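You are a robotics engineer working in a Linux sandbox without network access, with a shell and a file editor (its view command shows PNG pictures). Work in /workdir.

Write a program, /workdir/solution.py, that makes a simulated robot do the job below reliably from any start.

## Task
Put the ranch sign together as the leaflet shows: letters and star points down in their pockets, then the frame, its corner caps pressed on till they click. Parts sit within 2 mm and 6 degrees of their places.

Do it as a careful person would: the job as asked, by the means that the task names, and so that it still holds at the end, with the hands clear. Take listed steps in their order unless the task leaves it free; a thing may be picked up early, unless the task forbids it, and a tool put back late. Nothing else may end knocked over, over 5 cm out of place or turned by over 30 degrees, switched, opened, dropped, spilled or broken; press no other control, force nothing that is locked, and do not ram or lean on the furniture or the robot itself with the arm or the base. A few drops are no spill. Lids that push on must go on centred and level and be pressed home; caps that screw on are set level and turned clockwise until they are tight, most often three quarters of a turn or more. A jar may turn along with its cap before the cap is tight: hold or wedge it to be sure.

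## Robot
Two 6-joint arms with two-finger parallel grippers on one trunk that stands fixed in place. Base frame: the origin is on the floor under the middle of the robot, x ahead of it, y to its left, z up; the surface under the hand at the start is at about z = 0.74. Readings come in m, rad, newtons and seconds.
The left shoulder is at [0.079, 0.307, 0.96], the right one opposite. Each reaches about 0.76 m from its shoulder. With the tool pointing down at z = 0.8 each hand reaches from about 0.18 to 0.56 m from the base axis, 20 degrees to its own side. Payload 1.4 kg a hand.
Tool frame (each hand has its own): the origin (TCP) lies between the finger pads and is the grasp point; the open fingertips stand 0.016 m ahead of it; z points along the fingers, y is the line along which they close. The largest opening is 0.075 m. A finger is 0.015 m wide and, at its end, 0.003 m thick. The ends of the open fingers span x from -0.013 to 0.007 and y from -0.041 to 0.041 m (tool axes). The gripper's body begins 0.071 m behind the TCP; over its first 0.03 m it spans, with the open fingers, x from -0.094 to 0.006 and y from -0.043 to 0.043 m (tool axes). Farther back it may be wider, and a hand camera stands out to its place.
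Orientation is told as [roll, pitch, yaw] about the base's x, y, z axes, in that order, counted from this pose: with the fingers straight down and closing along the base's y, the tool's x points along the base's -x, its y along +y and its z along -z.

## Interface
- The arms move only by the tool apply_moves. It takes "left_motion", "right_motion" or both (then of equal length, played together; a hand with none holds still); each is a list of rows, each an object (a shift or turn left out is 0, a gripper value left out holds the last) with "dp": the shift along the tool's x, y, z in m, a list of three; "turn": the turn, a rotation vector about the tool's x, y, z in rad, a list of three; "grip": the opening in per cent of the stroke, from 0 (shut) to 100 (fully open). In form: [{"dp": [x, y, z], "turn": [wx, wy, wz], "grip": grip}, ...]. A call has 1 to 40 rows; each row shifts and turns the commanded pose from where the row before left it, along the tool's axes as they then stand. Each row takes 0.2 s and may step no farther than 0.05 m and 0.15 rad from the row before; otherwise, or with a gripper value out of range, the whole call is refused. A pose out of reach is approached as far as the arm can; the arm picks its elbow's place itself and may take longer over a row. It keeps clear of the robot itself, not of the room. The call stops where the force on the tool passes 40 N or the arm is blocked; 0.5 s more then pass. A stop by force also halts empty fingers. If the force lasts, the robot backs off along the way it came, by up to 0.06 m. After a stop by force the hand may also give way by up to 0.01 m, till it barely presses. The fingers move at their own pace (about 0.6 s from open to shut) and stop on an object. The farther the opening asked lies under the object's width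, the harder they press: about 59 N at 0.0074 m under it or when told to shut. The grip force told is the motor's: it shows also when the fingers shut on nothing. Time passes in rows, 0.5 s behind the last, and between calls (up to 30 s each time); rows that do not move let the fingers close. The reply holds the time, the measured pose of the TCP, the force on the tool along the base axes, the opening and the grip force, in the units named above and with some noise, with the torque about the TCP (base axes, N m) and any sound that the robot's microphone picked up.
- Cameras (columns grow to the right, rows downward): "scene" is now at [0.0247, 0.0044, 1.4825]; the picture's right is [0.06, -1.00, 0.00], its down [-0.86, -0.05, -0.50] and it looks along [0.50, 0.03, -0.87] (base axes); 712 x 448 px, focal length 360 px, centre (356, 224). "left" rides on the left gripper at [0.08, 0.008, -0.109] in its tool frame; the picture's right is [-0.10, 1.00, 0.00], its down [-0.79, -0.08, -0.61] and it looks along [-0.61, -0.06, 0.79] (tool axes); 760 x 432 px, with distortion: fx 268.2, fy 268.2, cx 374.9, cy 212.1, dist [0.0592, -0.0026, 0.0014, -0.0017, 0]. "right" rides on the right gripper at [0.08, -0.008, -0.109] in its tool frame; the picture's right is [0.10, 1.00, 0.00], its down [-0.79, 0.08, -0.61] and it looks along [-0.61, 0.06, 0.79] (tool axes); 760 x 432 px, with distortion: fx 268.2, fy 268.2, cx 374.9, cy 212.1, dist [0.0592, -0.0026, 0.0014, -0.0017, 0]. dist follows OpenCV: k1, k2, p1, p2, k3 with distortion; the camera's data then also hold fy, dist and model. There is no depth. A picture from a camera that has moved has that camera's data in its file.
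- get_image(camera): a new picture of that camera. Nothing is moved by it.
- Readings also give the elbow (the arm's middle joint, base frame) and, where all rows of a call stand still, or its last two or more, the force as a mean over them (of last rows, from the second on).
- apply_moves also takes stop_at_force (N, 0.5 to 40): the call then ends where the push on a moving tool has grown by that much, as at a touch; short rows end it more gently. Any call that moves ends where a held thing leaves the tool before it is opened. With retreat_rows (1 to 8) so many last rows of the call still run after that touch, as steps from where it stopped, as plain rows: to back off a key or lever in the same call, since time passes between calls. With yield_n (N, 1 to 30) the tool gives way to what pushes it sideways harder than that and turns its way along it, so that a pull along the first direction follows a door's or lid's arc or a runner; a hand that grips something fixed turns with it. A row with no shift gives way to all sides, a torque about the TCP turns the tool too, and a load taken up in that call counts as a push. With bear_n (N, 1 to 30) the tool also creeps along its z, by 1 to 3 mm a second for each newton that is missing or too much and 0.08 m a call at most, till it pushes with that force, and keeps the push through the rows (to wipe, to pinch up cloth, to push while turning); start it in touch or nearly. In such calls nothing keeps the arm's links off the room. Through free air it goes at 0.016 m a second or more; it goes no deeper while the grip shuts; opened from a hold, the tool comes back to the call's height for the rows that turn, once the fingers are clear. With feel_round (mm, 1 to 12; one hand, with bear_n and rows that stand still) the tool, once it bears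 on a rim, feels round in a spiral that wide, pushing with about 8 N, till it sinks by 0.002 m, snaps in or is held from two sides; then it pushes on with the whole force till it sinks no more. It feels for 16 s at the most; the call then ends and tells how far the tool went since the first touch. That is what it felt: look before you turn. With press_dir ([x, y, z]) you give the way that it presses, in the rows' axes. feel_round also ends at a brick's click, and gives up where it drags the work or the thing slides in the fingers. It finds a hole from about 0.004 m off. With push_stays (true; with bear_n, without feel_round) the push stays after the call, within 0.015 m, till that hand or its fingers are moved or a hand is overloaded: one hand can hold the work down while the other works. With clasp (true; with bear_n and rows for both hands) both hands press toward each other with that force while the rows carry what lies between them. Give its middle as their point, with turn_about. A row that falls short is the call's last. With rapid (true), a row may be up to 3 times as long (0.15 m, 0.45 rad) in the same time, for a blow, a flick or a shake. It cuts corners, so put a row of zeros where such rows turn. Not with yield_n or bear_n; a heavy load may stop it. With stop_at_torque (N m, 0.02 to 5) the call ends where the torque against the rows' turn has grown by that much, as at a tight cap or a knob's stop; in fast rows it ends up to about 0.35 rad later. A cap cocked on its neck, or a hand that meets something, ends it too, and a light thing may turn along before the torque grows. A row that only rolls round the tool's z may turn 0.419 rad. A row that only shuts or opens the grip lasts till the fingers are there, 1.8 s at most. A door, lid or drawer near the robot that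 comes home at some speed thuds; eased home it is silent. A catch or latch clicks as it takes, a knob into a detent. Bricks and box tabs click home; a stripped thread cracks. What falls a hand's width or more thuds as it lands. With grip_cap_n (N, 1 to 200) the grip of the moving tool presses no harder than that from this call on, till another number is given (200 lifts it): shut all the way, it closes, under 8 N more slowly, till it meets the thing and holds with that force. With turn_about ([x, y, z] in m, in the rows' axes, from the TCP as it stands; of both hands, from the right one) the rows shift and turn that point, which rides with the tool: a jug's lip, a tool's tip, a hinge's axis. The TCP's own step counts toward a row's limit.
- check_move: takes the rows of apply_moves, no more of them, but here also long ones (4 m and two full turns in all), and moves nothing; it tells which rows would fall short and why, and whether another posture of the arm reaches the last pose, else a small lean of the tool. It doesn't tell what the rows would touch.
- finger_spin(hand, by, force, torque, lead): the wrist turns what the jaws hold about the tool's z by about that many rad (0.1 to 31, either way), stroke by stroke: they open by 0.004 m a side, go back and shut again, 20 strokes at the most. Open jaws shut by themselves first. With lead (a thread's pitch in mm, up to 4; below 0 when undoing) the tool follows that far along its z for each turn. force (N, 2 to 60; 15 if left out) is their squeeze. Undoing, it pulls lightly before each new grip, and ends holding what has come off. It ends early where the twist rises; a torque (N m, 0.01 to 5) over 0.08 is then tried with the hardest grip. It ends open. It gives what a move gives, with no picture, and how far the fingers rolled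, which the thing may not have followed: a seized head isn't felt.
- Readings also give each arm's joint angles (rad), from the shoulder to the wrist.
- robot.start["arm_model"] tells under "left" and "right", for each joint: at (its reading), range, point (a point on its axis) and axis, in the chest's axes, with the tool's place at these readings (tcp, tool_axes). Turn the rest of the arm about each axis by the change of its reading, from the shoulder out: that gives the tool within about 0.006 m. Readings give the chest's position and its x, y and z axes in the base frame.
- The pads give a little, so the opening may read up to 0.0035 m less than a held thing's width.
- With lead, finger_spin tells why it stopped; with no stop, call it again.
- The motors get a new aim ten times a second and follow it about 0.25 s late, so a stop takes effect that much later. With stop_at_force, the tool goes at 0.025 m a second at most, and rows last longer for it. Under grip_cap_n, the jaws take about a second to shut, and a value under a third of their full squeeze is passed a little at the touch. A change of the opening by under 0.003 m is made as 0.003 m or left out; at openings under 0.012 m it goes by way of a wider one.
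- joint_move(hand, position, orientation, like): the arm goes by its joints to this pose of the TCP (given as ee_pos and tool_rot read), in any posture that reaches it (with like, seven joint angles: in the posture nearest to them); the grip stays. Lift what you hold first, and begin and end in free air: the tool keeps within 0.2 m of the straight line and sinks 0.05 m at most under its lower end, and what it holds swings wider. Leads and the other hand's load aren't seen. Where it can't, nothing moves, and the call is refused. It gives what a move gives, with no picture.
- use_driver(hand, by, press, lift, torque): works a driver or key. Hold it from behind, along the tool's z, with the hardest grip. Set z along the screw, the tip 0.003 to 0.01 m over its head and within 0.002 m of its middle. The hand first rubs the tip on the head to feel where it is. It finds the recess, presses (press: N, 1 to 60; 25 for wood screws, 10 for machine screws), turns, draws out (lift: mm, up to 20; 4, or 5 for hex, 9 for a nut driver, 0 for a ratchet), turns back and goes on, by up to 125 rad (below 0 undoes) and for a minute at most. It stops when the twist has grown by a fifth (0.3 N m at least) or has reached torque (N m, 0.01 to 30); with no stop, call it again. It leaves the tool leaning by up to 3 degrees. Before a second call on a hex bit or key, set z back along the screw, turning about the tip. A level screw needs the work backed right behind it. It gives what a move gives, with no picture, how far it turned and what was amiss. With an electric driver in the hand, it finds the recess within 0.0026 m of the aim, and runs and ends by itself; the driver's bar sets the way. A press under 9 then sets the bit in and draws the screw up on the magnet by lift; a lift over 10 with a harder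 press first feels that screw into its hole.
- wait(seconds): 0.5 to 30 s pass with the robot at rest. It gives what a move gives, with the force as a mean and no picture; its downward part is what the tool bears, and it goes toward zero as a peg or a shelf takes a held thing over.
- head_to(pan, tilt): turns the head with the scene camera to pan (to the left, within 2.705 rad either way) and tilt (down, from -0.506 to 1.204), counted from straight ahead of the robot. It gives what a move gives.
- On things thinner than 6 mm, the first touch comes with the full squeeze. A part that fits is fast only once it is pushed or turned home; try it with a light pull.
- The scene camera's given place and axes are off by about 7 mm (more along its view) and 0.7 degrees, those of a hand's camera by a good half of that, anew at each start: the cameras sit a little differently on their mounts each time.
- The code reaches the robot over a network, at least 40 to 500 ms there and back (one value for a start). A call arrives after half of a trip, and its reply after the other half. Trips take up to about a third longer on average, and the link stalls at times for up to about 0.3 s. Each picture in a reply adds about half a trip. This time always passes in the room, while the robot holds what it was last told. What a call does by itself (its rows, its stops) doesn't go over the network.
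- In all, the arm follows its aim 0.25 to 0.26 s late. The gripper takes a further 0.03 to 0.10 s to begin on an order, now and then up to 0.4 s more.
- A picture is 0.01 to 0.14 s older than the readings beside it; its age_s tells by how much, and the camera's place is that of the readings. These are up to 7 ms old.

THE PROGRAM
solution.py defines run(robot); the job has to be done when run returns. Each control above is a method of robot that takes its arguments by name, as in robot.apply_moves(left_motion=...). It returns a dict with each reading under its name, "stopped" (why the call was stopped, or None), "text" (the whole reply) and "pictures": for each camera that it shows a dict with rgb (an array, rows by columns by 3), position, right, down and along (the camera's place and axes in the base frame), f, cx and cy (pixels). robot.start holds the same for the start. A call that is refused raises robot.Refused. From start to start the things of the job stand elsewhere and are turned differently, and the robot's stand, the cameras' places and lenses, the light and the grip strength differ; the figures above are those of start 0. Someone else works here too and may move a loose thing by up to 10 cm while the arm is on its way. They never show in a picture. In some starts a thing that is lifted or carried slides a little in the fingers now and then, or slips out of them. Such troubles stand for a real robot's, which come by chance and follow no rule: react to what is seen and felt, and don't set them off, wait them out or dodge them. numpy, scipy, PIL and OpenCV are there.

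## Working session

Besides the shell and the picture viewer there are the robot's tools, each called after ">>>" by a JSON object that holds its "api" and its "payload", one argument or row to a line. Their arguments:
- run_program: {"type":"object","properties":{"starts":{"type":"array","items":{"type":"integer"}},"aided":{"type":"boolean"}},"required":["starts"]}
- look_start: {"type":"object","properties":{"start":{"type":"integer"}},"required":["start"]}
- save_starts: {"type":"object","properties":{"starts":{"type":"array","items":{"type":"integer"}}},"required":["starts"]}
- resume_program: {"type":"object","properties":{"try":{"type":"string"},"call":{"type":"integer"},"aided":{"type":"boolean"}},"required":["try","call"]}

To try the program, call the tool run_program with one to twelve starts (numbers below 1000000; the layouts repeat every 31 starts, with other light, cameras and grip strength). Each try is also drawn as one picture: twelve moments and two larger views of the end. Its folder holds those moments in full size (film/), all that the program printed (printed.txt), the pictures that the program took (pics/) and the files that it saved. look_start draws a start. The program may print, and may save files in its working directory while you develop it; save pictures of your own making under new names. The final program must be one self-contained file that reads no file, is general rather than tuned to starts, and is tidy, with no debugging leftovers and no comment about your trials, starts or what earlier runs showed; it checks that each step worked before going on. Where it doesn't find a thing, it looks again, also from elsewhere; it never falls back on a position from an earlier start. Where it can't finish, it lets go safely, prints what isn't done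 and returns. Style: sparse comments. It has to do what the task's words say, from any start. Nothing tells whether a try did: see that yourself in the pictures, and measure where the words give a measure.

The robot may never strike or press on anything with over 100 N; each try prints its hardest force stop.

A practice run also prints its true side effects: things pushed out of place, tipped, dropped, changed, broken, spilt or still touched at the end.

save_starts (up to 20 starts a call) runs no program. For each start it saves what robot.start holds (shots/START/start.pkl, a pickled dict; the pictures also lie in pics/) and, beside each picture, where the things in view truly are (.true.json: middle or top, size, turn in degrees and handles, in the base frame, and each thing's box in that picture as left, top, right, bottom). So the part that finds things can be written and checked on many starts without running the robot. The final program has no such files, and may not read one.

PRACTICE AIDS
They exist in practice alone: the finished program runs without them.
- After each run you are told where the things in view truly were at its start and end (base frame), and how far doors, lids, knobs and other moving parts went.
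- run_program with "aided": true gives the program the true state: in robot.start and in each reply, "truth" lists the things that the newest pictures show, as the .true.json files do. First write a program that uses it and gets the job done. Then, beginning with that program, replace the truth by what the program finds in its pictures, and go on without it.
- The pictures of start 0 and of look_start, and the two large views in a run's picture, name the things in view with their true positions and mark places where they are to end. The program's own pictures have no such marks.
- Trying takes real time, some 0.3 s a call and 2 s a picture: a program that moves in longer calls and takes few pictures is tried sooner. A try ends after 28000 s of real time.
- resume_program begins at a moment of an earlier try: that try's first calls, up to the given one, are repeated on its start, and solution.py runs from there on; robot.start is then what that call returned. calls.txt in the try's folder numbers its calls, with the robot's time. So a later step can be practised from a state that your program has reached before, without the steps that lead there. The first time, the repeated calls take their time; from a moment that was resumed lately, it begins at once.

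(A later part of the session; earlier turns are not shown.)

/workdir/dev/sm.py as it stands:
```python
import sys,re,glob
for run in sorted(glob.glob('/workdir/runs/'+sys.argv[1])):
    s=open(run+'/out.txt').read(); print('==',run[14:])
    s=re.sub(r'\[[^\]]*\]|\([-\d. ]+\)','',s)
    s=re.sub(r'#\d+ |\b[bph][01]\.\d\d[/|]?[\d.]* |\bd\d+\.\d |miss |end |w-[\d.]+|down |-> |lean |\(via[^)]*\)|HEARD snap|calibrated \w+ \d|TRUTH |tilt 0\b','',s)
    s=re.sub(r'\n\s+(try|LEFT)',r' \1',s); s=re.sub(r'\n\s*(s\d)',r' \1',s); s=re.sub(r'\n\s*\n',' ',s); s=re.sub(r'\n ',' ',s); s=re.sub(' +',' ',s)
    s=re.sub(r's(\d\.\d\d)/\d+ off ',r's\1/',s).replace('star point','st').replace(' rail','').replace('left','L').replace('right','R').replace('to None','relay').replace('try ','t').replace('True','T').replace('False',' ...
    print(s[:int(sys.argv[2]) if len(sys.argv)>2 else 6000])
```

>>> {"api": "run_program", "payload": {
  "starts": [62,64,69,74,81,90],
  "aided": true
}}

```text
start 62: the program ran to its end; ended at 1081 s after 452 calls; force stops 1, the hardest at 40 N; side effects: none; picture: runs/021_start62/film.png
truly, at the start (base frame, m): wooden r letter middle [0.388, -0.305, 0.749], turned -28.0 degrees; wooden a letter middle [0.414, -0.158, 0.749], turned 118.0 degrees; wooden n letter middle [0.496, -0.222, 0.749], turned 176.0 degrees; wooden c letter middle [0.298, 0.012, 0.749], turned -97.0 degrees; wooden h letter middle [0.301, -0.388, 0.749], turned 150.0 degrees; star point middle [0.457, -0.311, 0.751], turned -25.0 degrees; star point middle [0.548, -0.117, 0.751], turned -91.0 degrees; star point middle [0.667, -0.356, 0.751], turned 26.0 degrees; star point middle [0.335, -0.142, 0.751], turned -59.0 degrees; star point middle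 [0.688, -0.119, 0.751], turned 162.0 degrees; short frame rail middle [0.525, 0.33, 0.748], turned 180.0 degrees; long frame rail middle [0.531, 0.471, 0.748], turned 7.0 degrees; short frame rail middle [0.501, 0.373, 0.748], turned 1.0 degrees; long frame rail middle [0.551, 0.616, 0.748], turned -162.0 degrees; corner cap middle [0.672, 0.037, 0.748], turned 157.0 degrees; corner cap middle [0.493, -0.39, 0.748], turned 66.0 degrees
truly, at the end (base frame, m): wooden r letter middle [0.431, 0.202, 0.762], turned -90.0 degrees; wooden a letter middle [0.431, 0.151, 0.762], turned -89.0 degrees; wooden n letter middle [0.431, 0.1, 0.762], turned 90.0 degrees; wooden c letter middle [0.431, 0.049, 0.762], turned -90.0 degrees; wooden h letter middle [0.431, -0.002, 0.762], turned -90.0 degrees; star point middle [0.523, 0.073, 0.764], turned -162.0 degrees; star point middle [0.524, 0.128, 0.764], turned -18.0 degrees; star point middle [0.544, 0.1, 0.764], turned -90.0 degrees; star point middle [0.491, 0.117, 0.764], turned 54.0 degrees; star point middle [0.492, 0.084, 0.764], turned 126.0 degrees; short frame rail middle [0.484, 0.25, 0.766], turned -180.0 degrees; long frame rail middle [0.382, 0.1, 0.766], turned -90.0 degrees; short frame rail middle [0.485, -0.049, 0.766], turned 0.0 degrees; long frame rail middle [0.587, 0.101, 0.766], turned 90.0 degrees; corner cap middle [0.381, 0.249, 0.783], turned 110.0 degrees; corner cap middle [0.587, 0.25, 0.783], turned 165.0 degrees

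start 64: the program ran to its end; ended at 921 s after 416 calls; force stops 0; side effects: none; picture: runs/021_start64/film.png
truly, at the start (base frame, m): wooden r letter middle [0.509, -0.17, 0.749], turned 137.0 degrees; wooden a letter middle [0.562, -0.321, 0.749], turned -78.0 degrees; wooden n letter middle [0.344, -0.28, 0.749], turned 177.0 degrees; wooden c letter middle [0.337, -0.372, 0.749], turned 179.0 degrees; wooden h letter middle [0.46, -0.279, 0.749], turned -9.0 degrees; star point middle [0.41, -0.393, 0.751], turned -5.0 degrees; star point middle [0.611, -0.21, 0.751], turned -172.0 degrees; star point middle [0.275, -0.101, 0.751], turned 150.0 degrees; star point middle [0.273, -0.168, 0.751], turned 79.0 degrees; star point middle [0.762, -0.216, 0.751], turned 23.0 degrees; short frame rail middle [0.363, 0.282, 0.748], turned 6.0 degrees; long frame rail middle [0.441, 0.403, 0.748], turned -179.0 degrees; short frame rail middle [0.395, 0.35, 0.748], turned 5.0 degrees; long frame rail middle [0.476, 0.505, 0.748], turned 12.0 degrees; corner cap middle [0.544, -0.393, 0.748], turned 42.0 degrees; corner cap middle [0.336, -0.169, 0.748], turned 61.0 degrees
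truly, at the end (base frame, m): wooden r letter middle [0.381, 0.151, 0.762], turned -90.0 degrees; wooden a letter middle [0.38, 0.1, 0.762], turned -90.0 degrees; wooden n letter middle [0.381, 0.049, 0.762], turned 90.0 degrees; wooden c letter middle [0.381, -0.002, 0.762], turned -90.0 degrees; wooden h letter middle [0.38, -0.053, 0.762], turned 90.0 degrees; star point middle [0.473, 0.077, 0.764], turned -18.0 degrees; star point middle [0.441, 0.066, 0.764], turned 54.0 degrees; star point middle [0.441, 0.032, 0.764], turned 127.0 degrees; star point middle [0.473, 0.022, 0.764], turned -162.0 degrees; star point middle [0.493, 0.049, 0.764], turned -90.0 degrees; short frame rail middle [0.435, 0.199, 0.766], turned 0.0 degrees; long frame rail middle [0.331, 0.049, 0.766], turned 90.0 degrees; short frame rail middle [0.434, -0.099, 0.766], turned 0.0 degrees; long frame rail middle [0.538, 0.049, 0.766], turned -90.0 degrees; corner cap middle [0.332, 0.198, 0.783], turned 101.0 degrees; corner cap middle [0.331, -0.1, 0.783], turned -7.0 degrees

start 69: the program ran to its end; ended at 1347 s after 613 calls; force stops 2, the hardest at 40 N; side effects: none; picture: runs/021_start69/film.png
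truly, at the start (base frame, m): wooden r letter middle [0.413, -0.292, 0.749], turned 48.0 degrees; wooden a letter middle [0.439, -0.409, 0.749], turned 34.0 degrees; wooden n letter middle [0.361, -0.05, 0.749], turned -119.0 degrees; wooden c letter middle [0.357, 0.044, 0.749], turned -167.0 degrees; wooden h letter middle [0.688, -0.403, 0.749], turned 134.0 degrees; star point middle [0.765, -0.179, 0.751], turned -49.0 degrees; star point middle [0.617, -0.119, 0.751], turned -107.0 degrees; star point middle [0.558, -0.291, 0.751], turned -22.0 degrees; star point middle [0.482, -0.139, 0.751], turned -11.0 degrees; star point middle [0.421, -0.18, 0.751], turned -130.0 degrees; short frame rail middle [0.595, 0.332, 0.748], turned -4.0 degrees; long frame rail middle [0.582, 0.448, 0.748], turned -3.0 degrees; short frame rail middle [0.488, 0.4, 0.748], turned 1.0 degrees; long frame rail middle [0.675, 0.596, 0.748], turned -40.0 degrees; corner cap middle [0.627, -0.354, 0.748], turned -20.0 degrees; corner cap middle [0.641, -0.205, 0.748], turned 15.0 degrees
truly, at the end (base frame, m): wooden r letter middle [0.48, 0.203, 0.762], turned -90.0 degrees; wooden a letter middle [0.48, 0.152, 0.762], turned -90.0 degrees; wooden n letter middle [0.48, 0.101, 0.762], turned -90.0 degrees; wooden c letter middle [0.48, 0.05, 0.762], turned -90.0 degrees; wooden h letter middle [0.48, -0.001, 0.762], turned -89.0 degrees; star point middle [0.541, 0.084, 0.764], turned 126.0 degrees; star point middle [0.573, 0.128, 0.764], turned -19.0 degrees; star point middle [0.541, 0.118, 0.764], turned 54.0 degrees; star point middle [0.593, 0.101, 0.764], turned -90.0 degrees; star point middle [0.573, 0.074, 0.764], turned -163.0 degrees; short frame rail middle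 [0.535, 0.25, 0.766], turned 0.0 degrees; long frame rail middle [0.432, 0.101, 0.766], turned -90.0 degrees; short frame rail middle [0.534, -0.049, 0.766], turned -180.0 degrees; long frame rail middle [0.638, 0.1, 0.766], turned -90.0 degrees; corner cap middle [0.637, 0.25, 0.783], turned -32.0 degrees; corner cap middle [0.637, -0.048, 0.783], turned 34.0 degrees

start 74: the program ran to its end; ended at 990 s after 458 calls; force stops 0; side effects: none; picture: runs/021_start74/film.png
truly, at the start (base frame, m): wooden r letter middle [0.305, -0.273, 0.749], turned -92.0 degrees; wooden a letter middle [0.338, -0.483, 0.749], turned 158.0 degrees; wooden n letter middle [0.462, -0.192, 0.749], turned -87.0 degrees; wooden c letter middle [0.346, -0.188, 0.749], turned -102.0 degrees; wooden h letter middle [0.301, -0.35, 0.749], turned 72.0 degrees; star point middle [0.268, -0.185, 0.751], turned 10.0 degrees; star point middle [0.212, -0.16, 0.751], turned -117.0 degrees; star point middle [0.426, -0.295, 0.751], turned 27.0 degrees; star point middle [0.538, -0.143, 0.751], turned -5.0 degrees; star point middle [0.585, -0.398, 0.751], turned -2.0 degrees; short frame rail middle [0.231, 0.169, 0.748], turned -98.0 degrees; long frame rail middle [0.375, 0.394, 0.748], turned 1.0 degrees; short frame rail middle [0.478, 0.325, 0.748], turned 14.0 degrees; long frame rail middle [0.43, 0.462, 0.748], turned 6.0 degrees; corner cap middle [0.674, -0.258, 0.748], turned 166.0 degrees; corner cap middle [0.191, -0.278, 0.748], turned 161.0 degrees
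truly, at the end (base frame, m): wooden r letter middle [0.332, 0.151, 0.762], turned -91.0 degrees; wooden a letter middle [0.331, 0.1, 0.762], turned -90.0 degrees; wooden n letter middle [0.332, 0.049, 0.762], turned -90.0 degrees; wooden c letter middle [0.331, -0.001, 0.762], turned -90.0 degrees; wooden h letter middle [0.331, -0.052, 0.762], turned 90.0 degrees; star point middle [0.445, 0.049, 0.764], turned -89.0 degrees; star point middle [0.392, 0.033, 0.764], turned 126.0 degrees; star point middle [0.392, 0.066, 0.764], turned 54.0 degrees; star point middle [0.425, 0.022, 0.764], turned -162.0 degrees; star point middle [0.424, 0.077, 0.764], turned -19.0 degrees; short frame rail middle [0.385, -0.1, 0.766], turned 0.0 degrees; long frame rail middle [0.489, 0.049, 0.766], turned -90.0 degrees; short frame rail middle [0.386, 0.199, 0.766], turned 0.0 degrees; long frame rail middle [0.282, 0.049, 0.766], turned -90.0 degrees; corner cap middle [0.283, 0.199, 0.783], turned -123.0 degrees; corner cap middle [0.488, -0.1, 0.783], turned 71.0 degrees

start 81: the program ran to its end; ended at 1071 s after 483 calls; force stops 0; side effects: none; picture: runs/021_start81/film.png
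truly, at the start (base frame, m): wooden r letter middle [0.59, -0.415, 0.749], turned 103.0 degrees; wooden a letter middle [0.32, 0.049, 0.749], turned -20.0 degrees; wooden n letter middle [0.702, -0.354, 0.749], turned -173.0 degrees; wooden c letter middle [0.36, -0.239, 0.749], turned 168.0 degrees; wooden h letter middle [0.363, -0.323, 0.749], turned 145.0 degrees; star point middle [0.367, -0.422, 0.751], turned 29.0 degrees; star point middle [0.468, -0.246, 0.751], turned 94.0 degrees; star point middle [0.487, -0.526, 0.751], turned -82.0 degrees; star point middle [0.784, -0.192, 0.751], turned 7.0 degrees; star point middle [0.664, -0.483, 0.751], turned -84.0 degrees; short frame rail middle [0.422, 0.257, 0.748], turned -12.0 degrees; long frame rail middle [0.527, 0.361, 0.748], turned 0.0 degrees; short frame rail middle [0.6, 0.48, 0.748], turned -175.0 degrees; long frame rail middle [0.451, 0.409, 0.748], turned -1.0 degrees; corner cap middle [0.551, -0.234, 0.748], turned -173.0 degrees; corner cap middle [0.744, -0.286, 0.748], turned 175.0 degrees
truly, at the end (base frame, m): wooden r letter middle [0.431, 0.102, 0.762], turned -90.0 degrees; wooden a letter middle [0.431, 0.052, 0.762], turned -90.0 degrees; wooden n letter middle [0.43, 0.0, 0.762], turned -90.0 degrees; wooden c letter middle [0.43, -0.051, 0.762], turned -90.0 degrees; wooden h letter middle [0.43, -0.101, 0.762], turned 90.0 degrees; star point middle [0.491, 0.017, 0.764], turned 54.0 degrees; star point middle [0.491, -0.017, 0.764], turned 126.0 degrees; star point middle [0.543, 0.0, 0.764], turned -90.0 degrees; star point middle [0.524, -0.027, 0.764], turned -162.0 degrees; star point middle [0.523, 0.027, 0.764], turned -19.0 degrees; short frame rail middle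 [0.485, 0.15, 0.766], turned 0.0 degrees; long frame rail middle [0.381, 0.0, 0.766], turned -90.0 degrees; short frame rail middle [0.484, -0.149, 0.766], turned 0.0 degrees; long frame rail middle [0.587, 0.0, 0.766], turned -90.0 degrees; corner cap middle [0.381, -0.148, 0.783], turned -154.0 degrees; corner cap middle [0.588, 0.149, 0.783], turned 6.0 degrees

start 90: the program ran to its end; ended at 1061 s after 458 calls; force stops 0; side effects: none; picture: runs/021_start90/film.png
truly, at the start (base frame, m): wooden r letter middle [0.409, -0.521, 0.749], turned 55.0 degrees; wooden a letter middle [0.461, -0.255, 0.749], turned -14.0 degrees; wooden n letter middle [0.632, -0.501, 0.749], turned 86.0 degrees; wooden c letter middle [0.544, -0.331, 0.749], turned -22.0 degrees; wooden h letter middle [0.339, -0.297, 0.749], turned -7.0 degrees; star point middle [0.535, -0.503, 0.751], turned 79.0 degrees; star point middle [0.373, -0.384, 0.751], turned -95.0 degrees; star point middle [0.564, -0.256, 0.751], turned 47.0 degrees; star point middle [0.64, -0.306, 0.751], turned -131.0 degrees; star point middle [0.596, -0.191, 0.751], turned 15.0 degrees; short frame rail middle [0.444, 0.232, 0.748], turned 4.0 degrees; long frame rail middle [0.466, 0.353, 0.748], turned 3.0 degrees; short frame rail middle [0.437, 0.296, 0.748], turned 178.0 degrees; long frame rail middle [0.406, 0.502, 0.748], turned -156.0 degrees; corner cap middle [0.475, -0.401, 0.748], turned 89.0 degrees; corner cap middle [0.366, -0.433, 0.748], turned 65.0 degrees
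truly, at the end (base frame, m): wooden r letter middle [0.381, 0.102, 0.762], turned -90.0 degrees; wooden a letter middle [0.381, 0.052, 0.762], turned -90.0 degrees; wooden n letter middle [0.381, 0.0, 0.762], turned 90.0 degrees; wooden c letter middle [0.381, -0.051, 0.762], turned -90.0 degrees; wooden h letter middle [0.381, -0.101, 0.762], turned 90.0 degrees; star point middle [0.474, 0.027, 0.764], turned -18.0 degrees; star point middle [0.442, 0.017, 0.764], turned 53.0 degrees; star point middle [0.441, -0.017, 0.764], turned 125.0 degrees; star point middle [0.494, 0.0, 0.764], turned -90.0 degrees; star point middle [0.474, -0.027, 0.764], turned -162.0 degrees; short frame rail middle [0.436, 0.15, 0.766], turned 0.0 degrees; long frame rail middle [0.332, 0.0, 0.766], turned -90.0 degrees; short frame rail middle [0.434, -0.149, 0.766], turned 180.0 degrees; long frame rail middle [0.538, 0.0, 0.766], turned 90.0 degrees; corner cap middle [0.331, -0.148, 0.783], turned 10.0 degrees; corner cap middle [0.333, 0.15, 0.783], turned -126.0 degrees
```

```bash
cd /workdir/dev; python sm.py '021_*' 3500; grep -n -i "stopp\|force" ../runs/021_start62/printed.txt | head; grep -n -i "stop" ../runs/021_start6[29]/calls.txt | head
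```

```text
== 021_start62
look 18 2 T 
4 R R 10 relay 43 R L 0 to 0 t0 HOME s0.78/285 rise -0.4 LEFT T z0.762 
93 A R 10 relay 118 A L 0 to 0 t0 HOME s0.82/230 rise -0.4 LEFT T z0.762 
154 N R 20 to 0 t1 HOME s0.87/324 rise -0.4 LEFT T z0.762 
187 C L 0 to 0 t0 HOME s0.82/292 rise -0.5 LEFT T z0.762 
220 H R 0 to 0 t3 HOME s0.83/288 rise 0.1 LEFT T z0.762 s0.81/267 rise 0.1 s0.85/246 rise 0.3 inspected R 2 2 s0.82/306 rise -0.0 s0.85/264 rise 0.3 inspected N 2 2 s0.76/237 rise -0.4 inspected H 1 1
look 18 2 T 
271 st R 20 relay 295 st L 0 to 1 t0 HOME s0.76/164 rise 0.4 LEFT T z0.764 
329 st L 20 to 2 t0 FAIL t0 FAIL t0 FAIL TROUBLE the part doesn't go in look 18 2 T 
394 EXAMINE st r is 0 z0.751 
400 st L 10 to 2 t0 HOME s0.89/195 rise 0.5 LEFT T z0.764 
436 st R 46 relay 472 st L 0 to 3 t0 HOME s0.77/161 rise 0.1 LEFT T z0.764 
505 st R 0 relay 536 st L 10 to 4 t0 HOME s0.72/155 rise -0.1 LEFT T z0.764 
569 st R 46 relay 600 st L 20 to 0 (resync ) t0 HOME s0.71/144 rise 0.1 LEFT T z0.764 s0.69/114 rise 0.5 s0.95/191 rise 0.8 s0.90/95 rise 0.2 s0.69/123 rise 0.2 s0.59/139 rise 0.5 inspected st 5 5
look 18 2 T 
643 short L 0 to 1 t0 HOME s0.97/353 rise 0.7 LEFT T z0.766 
684 short L 10 to 0 t0 HOME s0.94/359 rise -0.7 LEFT T z0.766 s0.91/535 rise 0.7 inspected short 1 1 s0.87/583 rise -0.7 inspected short 1 1 s0.72/238 rise 0.6 inspected short 1 1 s0.58/486 rise -0.5 inspected short 1 1
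look 18 2 T 
748 long L 0 to 1 w0.0 t0 HOME s0.83/255 rise -1.6 LEFT T z0.766 
788 long L 10 to 0 w0.0 t0 (resync ) HOME s0.94/341 rise 0.7 LEFT T z0.766 
(resync ) s0.57/539 rise -0.2 inspected long 1 1 s0.41/418 rise -0.3 inspected long 1 1 s0.68/638 rise 0.3 inspected long 1 1 s0.56/510 rise -1.6 inspected long 1 1
look 18 2 T 
854 cap L 41 to 0 STOP stopped in row 5 (L hand): the force on the tool passed its limit at 40 N (the readings are from after the stop); the commanded pose is now the mea TROUBLE stopped in row 5 (L hand): the force on the tool passed its limit at 40 N (the readings are from after the 
look 18 3 T 
877 EXAMINE cap r is 0 z0.748 
884 cap L 41 to 0 (resync ) t1 FAIL t0 HOME LEFT T z0.783 
951 cap R 0 to 1 t1 HOME LEFT T 
986 cap R 28 to 2 t0 HOME LEFT T 
1015 cap R 0 relay 1039 cap L 0 to 3 t1 HOME LEFT T z0.783 real 1375 cpu 38 clock 1080.5

== 021_start64
look 18 3 T 
4 R R 28 to 0 t2 HOME s0.73/289 rise 0.0 LEFT T z0.762 
49 A R 10 to 0 t3 HOME s0.90/248 rise -0.6 LEFT T z0.762 
75 N R 10 to 0 t1 HOME s0.86/302 rise -0.1 LEFT T z0.762 
106 C R 0 to 0 t3 HOME s0.69/238 rise -0.0 LEFT T z0.762 
132 H R 0 to 0 t0 HOME s0.84/288 rise 0.2 LEFT T z0.762 s0.82/263 rise -0.1 s0.78/248 rise -0.1 inspected R 2 2 s0.73/248 rise 0.1 s0.89/269 rise 0.3 inspected N 2 2 s0.75/231 rise -0.1 inspected H 1 1
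look 18 2 T 
176 st L 0 to 3 t0 HOME s0.83/171 rise 1.2 LEFT T z0.764 
216 st L 10 to 4 t0 FAIL t0 FAIL t0 FAIL TROUBLE the part doesn't go in look 18 4 T 
282 EXAMINE st r is 0 z0.769 
286 st L 20 to 4 t0 HOME s0.69/141 rise 0.6 LEFT T z0.764 
312 st R 41 relay 343 st L 10 to 2 t0 HOME s0.78/160 rise 0.7 LEFT T z0.764 
374 st R 28 to 1 t0 HOME s0.77/160 rise 0.1 LEFT T z0.764 
404 DRAG st R 52 over on off 
look 18 3 T 
427 EXAMINE st r is 0 z0.751 
432 DRAG st R 47 over on off 
look 18 4 T 
455 EXAMINE st r is 0 z0.751 
460 DRAG st R 30 over on off 
look 18 4 T 
484 EXAMINE st r 0.63 2 is 0 z0.751 
489 st R 35 relay 514 st L 20 to 0 t0 HOME s0.65/128 rise 0.3 LEFT T z0.764 s0.56/128 rise 0.3 s0.62/97 rise 0.5 s0.64/121 rise 0.4 s0.79/127 rise 0.2 s0.65/94 rise 0.1 inspected st 5 5
look 18 2 T 
556 short L 0 to 1 t0 HOME s0.88/397 rise 0.6 LEFT T z0.766 
598 short L 10 to 0 t0 (resync ) HOME s0.95/370 rise 0.6 LEFT T z0.766 s0.92/566 rise 5.3 inspected short 0 1 s0.90/408 rise 0.4 inspected short 1 1 s0.62/502 rise 0.1 inspected short 1 1 s0.62/310 rise 0.0 inspected short 1 1 s0.43/367 rise 0.1 inspected short 1 1
look 18 2 T 
659 long L 0 to 1 t0 HOME s0.76/218 rise -0.1 LEFT T z0.766 
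704 long L 10 to 0 t0 (resync ) HOME s0.94/354 rise -0.4 LEFT T z0.766 s0.53/476 rise -0.1 inspected long 1 1 s0.44/469 rise -0.0 inspected long 1 1 s0.57/484 rise 0.8 inspected long 1 1 s0.66/622 rise 0.2 inspected long 1 1
look 18 2 T 
763 cap R 0 to 1 t1 HOME LEFT T z0.783 
791 cap R -15 to 2 t1 HOME LEFT T 
826 cap R 28 to 0 t0 HOME LEFT T z0.783 
856 cap R 0 relay 881 cap L 0 to 3 t1 HOME LEFT T real 1181 cpu 45 clock 920.5

== 021_start69
look 18 2 T 
4 R R 10 relay 41 R L 0 to 0 t0 HOME s0.81/308 rise -0.1 LEFT T z0.762 
86 A R 20 relay 
TROUBLE the part isn't where it was
look 18 2 T 
98 EXAMINE A r is 0 z0.749 
102 A R 28 relay 126 A L 0 to 0 t0 HOME s0.82/233 rise 0.3 LEFT T z0.762 
160 N L 0 to 0 t0 HOME s0.87/301 rise 0.4 LEFT T z0.762 
186 C L 10 to 0 t0 HOME s0.86/288 rise -0.2 LEFT T z0.762 
212 H R 35 to 0 (resync ) t0 HOME s0.85/244 rise 0.2 LEFT T z0.762 s0.80/263 rise 0.2 s0.90/255 rise 0.2 inspected R 2 2 s0.83/319 rise 0.4 s0.88/277 rise 0.7 inspected N 2 2 s0.78/245 rise -0.6 inspected H 1 1
look 18 2 T 
264 st R 28 relay 285 st L -15 to 1 t0 HOME s0.50/74 rise 4.2 s0.29/46 rise 3.4 inspected st 0 1 s0.29/55 rise 9.1 inspected st 0 1
LOOSE st z0.768 tilt 11 LEFT F z0.768 tilt 11
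325 EXAMINE st r 0.60 10 is 0 z0.768 tilt 11
328 st L -15 to 1 t0 HOME s0.66/129 rise 0.6 LEFT T z0.764 
358 st L 35 to 2 (resync ) TROUBLE the fingers don't get round the part
look 18 2 T 
381 EXAMINE st r is 0 z0.751 
386 st R 0 relay 418 st L 20 to 0 t0 HOME s0.67/143 rise 0.5 LEFT T z0.764 
450 st L 35 to 4 t0 HOME s0.73/152 rise 0.6 LEFT T z0.764 
475 st R 0 relay 503 st L 28 to 2 t0 HOME s0.69/163 rise 0.8 LEFT T z0.764 
533 DRAG st R 52 over on off 
look 18 2 T 
560 EXAMINE st r is 0 z0.751 
565 st R 46 relay (resync ) STOP stopped in row 7 (R hand): the force on the tool passed its limit at 40 N (the readings are from after the stop); the commanded pose is now the me TROUBLE stopped in row 7 (R hand): the force on the tool passed its limit at 40 N (the readings are from after the
(resync )
look 18 2 T 
582 EXAMINE st r is 0 z0.751 
588 st R 46 relay 
TROUBLE the part isn't where it was
(resync )
look 18 2 T 
600 EXAMINE st r is 0 z0.751 
605 st R 46 relay (resync ) STOP stopped in row 6 (R hand): the force on the tool passed its limit at 40 N (the readings are from after the stop); the commanded pose is now the me TROUBLE stopped in row 6 (R hand): the force on the tool passed its limit at 40 N (the readings are from after the
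(resync )
look 18 2 T 
623 EXAMINE st r is 0 z0.751 
628 DRAG st R 47 over on off 
look 18 2 T 
652 EXAMINE st r is 0 z0.751 
657 st R 46 relay (resync ) TROUBLE the fingers don't get round the part
look 18 2 T 
678 EXAMINE st r is 0 z0.751 
683 st R 41 relay 
TROUBLE the part isn't where it was
look 18 2 T 
694 EXAMINE st r is 0 z0.751 
700 st R 46 relay (resync ) 724 st L 20 to 3 (resync ) t0 HOME s0.74/176 rise 1.0 LEFT T z0.764 s0.69/59 rise 0.3 s0.82/172 rise 0.8 s0.53/89 rise 0.5 s0.69/125 rise 0.5 s0.56/136 rise 0.7 inspected st 5 5
look 18 2 T 
769 short L 0 to 1 t0 HOME s0.91/407 rise 1.8 LEFT T z0.766 
810 short L 20 to 0 t0 FAIL t0 FAIL t0 FAIL TROUBLE the part doesn't go in look 18 2 T 
921 EXAMINE short r 0.64 1 is 0 z0.748 
927 short R 0 to 0 t0 HOME s0.91/349 rise 1.8 LEFT T z0.766 s0.54/270 rise 0.5 inspected short 1 1 s0.46/376 rise 0.7 inspected short 1 1 s0.74/263 rise 0.5 inspected short 1 1 s0.94/505 rise -0.8 inspected short 1 1
look 18 2 T 
982 long L 0 to 1 t0 HOME s0.69/210 rise 0.1 LEFT T z0.766 
1040 DRAG long L 47 over on off 
look 18 2 T 
1070 EXAMINE long r 0.63 1 is 0 z0.748 
1075 DRAG long L 30 over on off 
look 18 2 T 
1099 EXAMINE long r 0.66 1 is 0 z0.748 
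1104 long L 41 to 0 (resync ) t7 (resync ) HOME s0.88/379 rise 0.3 LEFT T z0.766 s0.66/638 rise 0.4 inspected long 1 1 s0.59/533 rise -0.6 inspected long 1 1 s0.49/470 rise -0.3 inspected long 1 1 s0.45/453 rise -0.0 inspected long 1 1
look 18 3 T 
1163 cap R 0 to
== 021_start74
look 18 3 T 
4 R R 20 to 0 t2 HOME s0.75/290 rise -0.1 LEFT T z0.762 
45 A R 0 to 0 t3 HOME s0.80/232 rise -0.1 LEFT T z0.762 
77 N R 0 to 0 t0 HOME s0.75/256 rise -0.3 LEFT T z0.762 
101 C R 0 to 0 t0 HOME s0.67/231 rise 0.5 LEFT T z0.762 
125 H R 0 to 0 t0 HOME s0.84/274 rise 0.5 LEFT T z0.762 s0.82/273 rise -0.0 s0.73/240 rise -0.0 inspected R 2 2 s0.73/252 rise 0.3 s0.87/268 rise 0.3 inspected N 2 2 s0.74/230 rise -0.0 inspected H 1 1
look 18 3 T 
162 st R 0 to 4 t0 HOME s0.80/172 rise 0.3 LEFT T z0.764 
192 st R 10 to 0 t0 HOME s0.84/191 rise 0.5 LEFT T z0.764 
220 st R -30 relay 241 st L 10 to 3 t0 FAIL t0 FAIL t0 FAIL TROUBLE the part doesn't go in look 18 3 T 
316 EXAMINE st r 0.46 2 is 0 z0.769 
320 st L 20 to 3 t0 HOME s0.80/187 rise 1.1 LEFT T z0.764 
347 st R 0 to 2 t0 HOME s0.64/133 rise 1.0 LEFT T z0.764 
376 st R 20 to 1 t0 FAIL t0 HOME s0.66/142 rise 0.5 LEFT T z0.764 s0.77/128 rise 0.6 s0.72/169 rise 0.9 s0.95/192 rise 0.8 s0.60/146 rise 1.0 s0.82/135 rise 0.5 inspected st 5 5
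look 18 2 T 
420 short R 0 to 0 (resync ) t0 STOP stopped in row 11 (R hand): the held thing L the tool; the commanded pose is now the measured one TROUBLE stopped in row 11 (R hand): the held thing L the tool; the commanded pose is now the measured one
look 18 2 T 
441 EXAMINE short r 0.62 13 is 0 z0.767 tilt 12
447 short L 10 to 0 t0 HOME s0.92/374 rise 1.0 LEFT T z0.766 
486 short L 0 to 1 t0 HOME s0.86/342 rise -1.3 LEFT T z0.766 s0.63/434 rise 0.2 inspected short 1 1 s0.56/387 rise -0.1 inspected short 1 1 s0.64/371 rise 0.9 inspected short 1 1 s0.48/382 rise 0.0 inspected short 1 1
look 18 2 T 
540 long L -15 to 0 t0 HOME s0.92/233 rise 2.4 LEFT T z0.766 
591 long L 0 to 1 t0 FAIL t0 FAIL t0 FAIL TROUBLE the part doesn't go in look 18 2 T 
697 EXAMINE long r is 0 z0.748 
702 long L 10 to 1 t0 HOME s0.67/344 rise 6.8 s0.81/617 rise 8.8 inspected long 0 1 s0.58/500 rise 8.5 inspected long 0 1
LOOSE long z0.770 tilt 6 LEFT F z0.770 tilt 6
757 EXAMINE long r is 0 z0.770 tilt 6
761 long R 0 to 1 t0 HOME s0.85/268 rise -1.3 LEFT T z0.766 s0.48/532 rise -0.0 inspected long 1 1 s0.57/442 rise -0.1 inspected long 1 1 s0.88/301 rise 0.6 inspected long 1 1 s0.58/538 rise 0.8 inspected long 1 1
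look 18 2 T 
819 cap R 0 to 1 t1 HOME LEFT T 
849 cap R -30 to 2 t0 HOME LEFT T z0.783 
879 cap R 35 to 0 t0 HOME LEFT T z0.783 
908 cap R 0 relay 933 cap L 10 to 3 t0 HOME LEFT T real 1448 cpu 42 clock 990.2

== 021_start81
look 18 3 T 
4 R R 28 to 0 t2 HOME s0.73/283 rise -0.2 LEFT T z0.762 
53 A L 0 to 0 t0 HOME s0.85/228 rise -0.5 LEFT T z0.762 
100 N R 41 relay 126 N L 10 to 0 t0 HOME s0.81/274 rise -0.3 LEFT T z0.762 
159 C R 0 to 0 t3 HOME s0.72/251 rise 0.2 LEFT T z0.762 
194 H R 0 to 0 t0 HOME s0.82/285 rise 0.9 LEFT T z0.762 s0.79/236 rise -0.1 s0.78/251 rise 0.2 inspected R 2 2 s0.77/279 rise -0.2 s0.75/233 rise 0.2 inspected N 2 2 s0.77/237 rise -0.2 inspected H 1 1
look 18 4 T 
234 st R 28 to 3 t0 HOME s0.70/162 rise 0.6 LEFT T z0.764 
261 st R 28 to 2 t0 HOME s0.63/142 rise 0.5 LEFT T z0.764 
288 st R 35 to 1 t0 FAIL t0 FAIL t0 FAIL TROUBLE the part doesn't go in look 18 3 T 
356 EXAMINE st r is 0 z0.751 
362 st R 28 to 1 t0 HOME s0.71/146 rise 0.4 LEFT T z0.764 
395 st R 28 to 0 t0 HOME s0.72/143 rise 0.5 LEFT T z0.764 
424 DRAG st R 60 over on off 
look 18 4 T 
448 EXAMINE st r is 0 z0.751 
453 DRAG st R 63 over on off 
look 18 3 T 
477 EXAMINE st r is 0 z0.751 
482 DRAG st R 63 over on off 
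look 18 3 T 
506 EXAMINE st r is 0 z0.751 
510 DRAG st R 63 over on off 
look 18 4 T 
534 EXAMINE st r is 0 z0.751 
539 DRAG st R 52 over on off 
look 18 4 T 
564 EXAMINE st r is 0 z0.751 
569 DRAG st R 40 over on off 
look 18 3 T 
594 EXAMINE st r is 0 z0.751 
599 st R 46 relay 624 st R 28 to 4 t0 HOME s0.72/170 rise 1.0 LEFT T z0.764 s0.93/132 rise 0.5 s0.77/109 rise 0.6 s0.57/122 rise 1.0 s0.85/141 rise 1.3 s0.70/123 rise 0.8 inspected st 5 5
look 18 3 T 
664 short L 0 to 1 t0 HOME s0.88/353 rise 0.1 LEFT T z0.766 
700 short L 10 relay 726 short R 0 to 0 w0.0 t0 HOME s0.87/345 rise 1.3 LEFT T z0.766 s0.60/290 rise 0.7 inspected short 1 1 s0.61/468 rise -0.0 inspected short 1 1 s0.61/329 rise 1.5 inspected short 1 1 s0.69/411 rise -0.5 inspected short 1 1
look 18 3 T 
788 long L 0 to 1 t0 HOME s0.81/267 rise -0.4 LEFT T z0.766 
828 long L 35 to 0 t3 (resync ) HOME s0.94/366 rise 0.0 LEFT T z0.766 s0.79/411 rise 0.4 inspected long 1 1 s0.59/557 rise 0.7 inspected long 1 1 s0.56/489 rise -0.1 inspected long 1 1 s0.47/513 rise 0.2 inspected long 1 1
look 18 3 T 
892 cap R 0 to 1 t1 HOME LEFT T z0.783 
920 cap R 20 to 2 t0 HOME LEFT T 
948 cap R 20 to 0 t0 HOME LEFT T 
980 DRAG cap R 47 over on off 
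look 18 3 T 
1004 EXAMINE cap r is 0 z0.748 
1009 cap R 46 relay 1030 cap L 20 to 3 t0 HOME LEFT T z0.783 real 1279 cpu 57 clock 1071.1

== 021_start90
look 18 2 T 
4 R R 20 to 0 t2 HOME s0.73/280 rise -0.1 LEFT T z0.762 
53 A R 0 to 0 t3 HOME s0.74/206 rise -0.7 LEFT T z0.762 
83 N R 28 to 0 t0 HOME s0.81/283 rise -0.4 LEFT T z0.762 
111 C R 0 to 0 t0 HOME s0.71/221 rise -0.6 LEFT T z0.762 
141 H R 0 to 0 t0 HOME s0.85/268 rise 0.6 LEFT T z0.762 s0.72/234 rise 0.1 s0.72/237 rise -0.2 inspected R 2 2 s0.76/232 rise -0.0 s0.70/252 rise -0.5 inspected N 2 2 s0.69/213 rise -0.5 inspected H 1 1
look 18 2 T 
181 st R -15 to 4 t0 HOME s0.74/140 rise -0.7 LEFT T z0.764 
212 st R 20 to 3 t0 HOME s0.84/193 rise 0.1 LEFT T z0.764 
238 st R 28 to 0 t0 HOME s0.73/166 rise 0.3 LEFT T z0.764 
263 st R 0 to 2 t0 HOME s0.66/139 rise 0.9 LEFT T z0.764 
291 st R 28 relay 315 st L 10 to 1 (resync ) t0 HOME s0.90/208 rise 1.0 LEFT T z0.764 s0.83/126 rise 0.3 s0.74/136 rise 0.9 s0.88/125 rise 0.5 s0.50/111 rise 0.4 s0.67/115 rise 1.1 inspected st 4 5 s0.63/135 rise 0.6 inspected st 1 1
look 18 2 T 
377 short L 0 to 1 t0 HOME s0.84/337 rise 1.1 LEFT T z0.766 
412 short L 28 to 0 t0 HOME s0.83/337 rise 0.2 LEFT T z0.766 s0.89/446 rise 3.9 inspected short 0 1 s0.97/509 rise 0.3 inspected short 1 1 s0.62/518 rise 0.0 inspected short 1 1 s0.63/245 rise 1.3 inspected short 1 1 s0.40/350 rise 0.8 inspected short 1 1
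look 18 2 T 
470 long L 0 to 1 t0 FAIL t0 FAIL t0 FAIL TROUBLE the part doesn't go in look 18 3 T 
575 EXAMINE long r is 0 z0.748 
582 long R 0 to 1 t0 FAIL t0 FAIL t0 FAIL TROUBLE the part doesn't go in look 18 3 T 
705 EXAMINE long r is 0 z0.748 
712 long R 10 to 1 t0 HOME s0.68/233 rise -1.8 LEFT T z0.780 tilt 5
763 long L 10 to 0 t0 HOME s0.94/366 rise 0.1 LEFT T z0.766 s0.51/443 rise -0.2 inspected long 1 1 s0.40/449 rise -0.2 inspected long 1 1 s0.59/554 rise 24.6 inspected long 0 1 s0.48/430 rise 24.3 inspected long 0 1
LOOSE long z0.780 tilt 5
821 EXAMINE long r is 0 z0.780 tilt 5
824 long R 10 to 1 t0 HOME s0.72/276 rise -2.1 LEFT T z0.766 s0.45/496 rise -0.2 inspected long 1 1 s0.57/503 rise -0.2 inspected long 1 1 s0.78/500 rise 0.5 inspected long 1 1 s0.69/645 rise -0.9 inspected long 1 1
look 18 5 T 
883 cap R 0 to 1 t1 HOME LEFT T z0.783 
914 cap R 0 to 2 t1 HOME LEFT T 
952 cap R 0 to 0 t1 HOME LEFT T z0.783 
987 cap R 0 relay 1011 cap L 0 to 3 t1 HOME LEFT T real 1477 cpu 38 clock 1060.4
```

View /workdir/runs/021_start69/film.png

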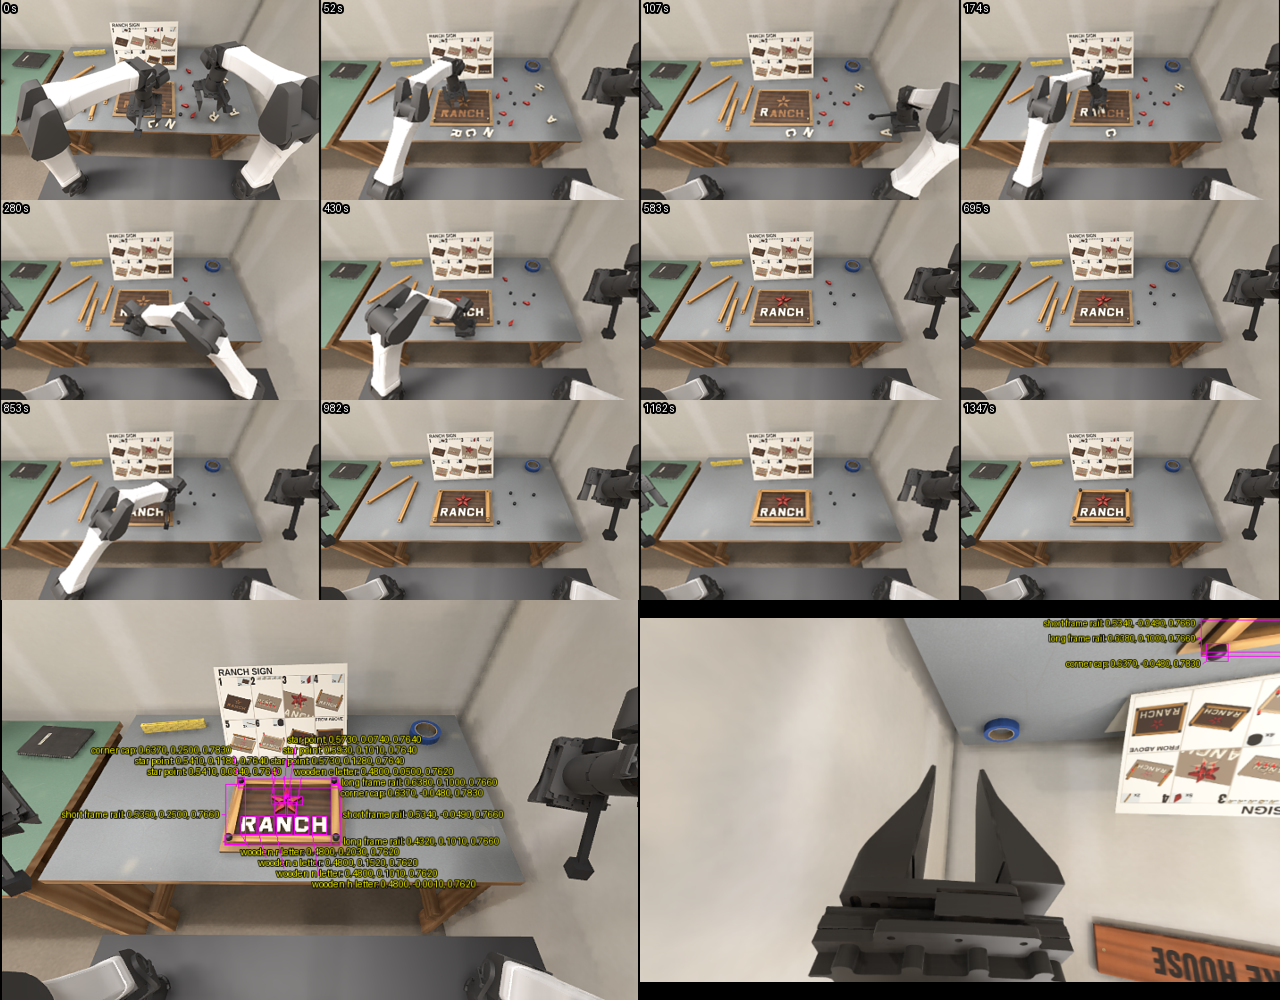

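```bash
cd /workdir/dev; grep -n "STOP" -B2 -A1 ../runs/021_start62/out.txt | cut -c1-900; echo; grep -n "STOP" -B1 -A1 ../runs/021_start69/out.txt | cut -c1-900; cat q3.py
```

```text
84-#350 b0.63/1401 d2.3 s0.56/510 rise -1.6 inspected long rail 1 1
85-look [0.5 0.089] 18 2 True []
86:854 cap left lean 41 to 0 #355 b0.30/170 d0.0 p0.98/53 [ 4. -0.5 0. ] #357 p0.48/23 [0.3 0.2 0. ] miss [ 2. -0.8 -2.9] miss [ 4.1 -0.9 6.3] STOP stopped in row 5 (left hand): the force on the tool passed its limit at 40 N (the readings are from after the stop); the commanded pose is now the mea
87-

65-565 star point right lean 46 to None (resync [15.5 2.7 8. -0.6 1.3 0.8] )
66:#264 b0.38/120 d0.0 p0.77/198 [ 6.4 -0.5 -0.2] #266 p0.76/163 [1.5 1.5 0.3] miss [-0.9 0.6 2.3] STOP stopped in row 7 (right hand): the force on the tool passed its limit at 40 N (the readings are from after the stop); the commanded pose is now the me
67-
--
77-605 star point right lean 46 to None (resync [10.6 0.9 4. -0.1 0.7 0.2] )
78:#284 b0.36/113 d0.0 p0.73/188 [ 5.3 0.6 -0.4] #286 p0.82/175 [1.9 1.1 0.5] miss [-2. 0.5 3.1] STOP stopped in row 6 (right hand): the force on the tool passed its limit at 40 N (the readings are from after the stop); the commanded pose is now the me
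79-
from common import *
from rp import data
run,side,a,b=sys.argv[1],sys.argv[2],int(sys.argv[3]),int(sys.argv[4])
L=data(run)['log']; sh=np.array([0.06,0.3*(1 if side=='left' else -1),0.96])
def meas(q): return pose(Rotation.from_euler('xyz',q[side+'_tool_rot']).as_matrix()@DOWN,np.array(q[side+'_ee_pos'])-sh)
T=None
for k,l in enumerate(L):
    A=l['args']; r=l['reply']
    if l['name']=='joint_move' and A['hand']==side:
        T=pose(Rotation.from_euler('xyz',A['orientation']).as_matrix()@DOWN,np.array(A['position'])-sh)
    elif l['name']=='apply_moves' and side+'_motion' in A:
        qs=[]
        for row in A[side+'_motion']: T=T@to_pose(np.r_[row['dp'],row['turn']]); qs.append(np.r_[backward(T)[0],backward(T)[1]])
        qs=np.array(qs)
    else: continue
    if a<=k+1<=b:
        M=meas(r); d=(backward(T)[0]-backward(M)[0])*1e3
        t=[x for x in r['text'].split('\n') if not x.startswith(('left','right','chest','head','clock'))]
        print(k+1,l['name'][:5],len(A.get(side+'_motion',[])),'pos',(M[:3,3]+sh).round(3),'q',backward(M)[0].round(2),'dq',d.round(0),'dp',((T-M)[:3,3]*1e3).round(0),'max',np.abs(qs[:,:6]).max(0).round(2) if l['name']!='joint_move' else '', qs[:,6].min().round(3) if l['name']!='joint_move' else '',t or '')
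```

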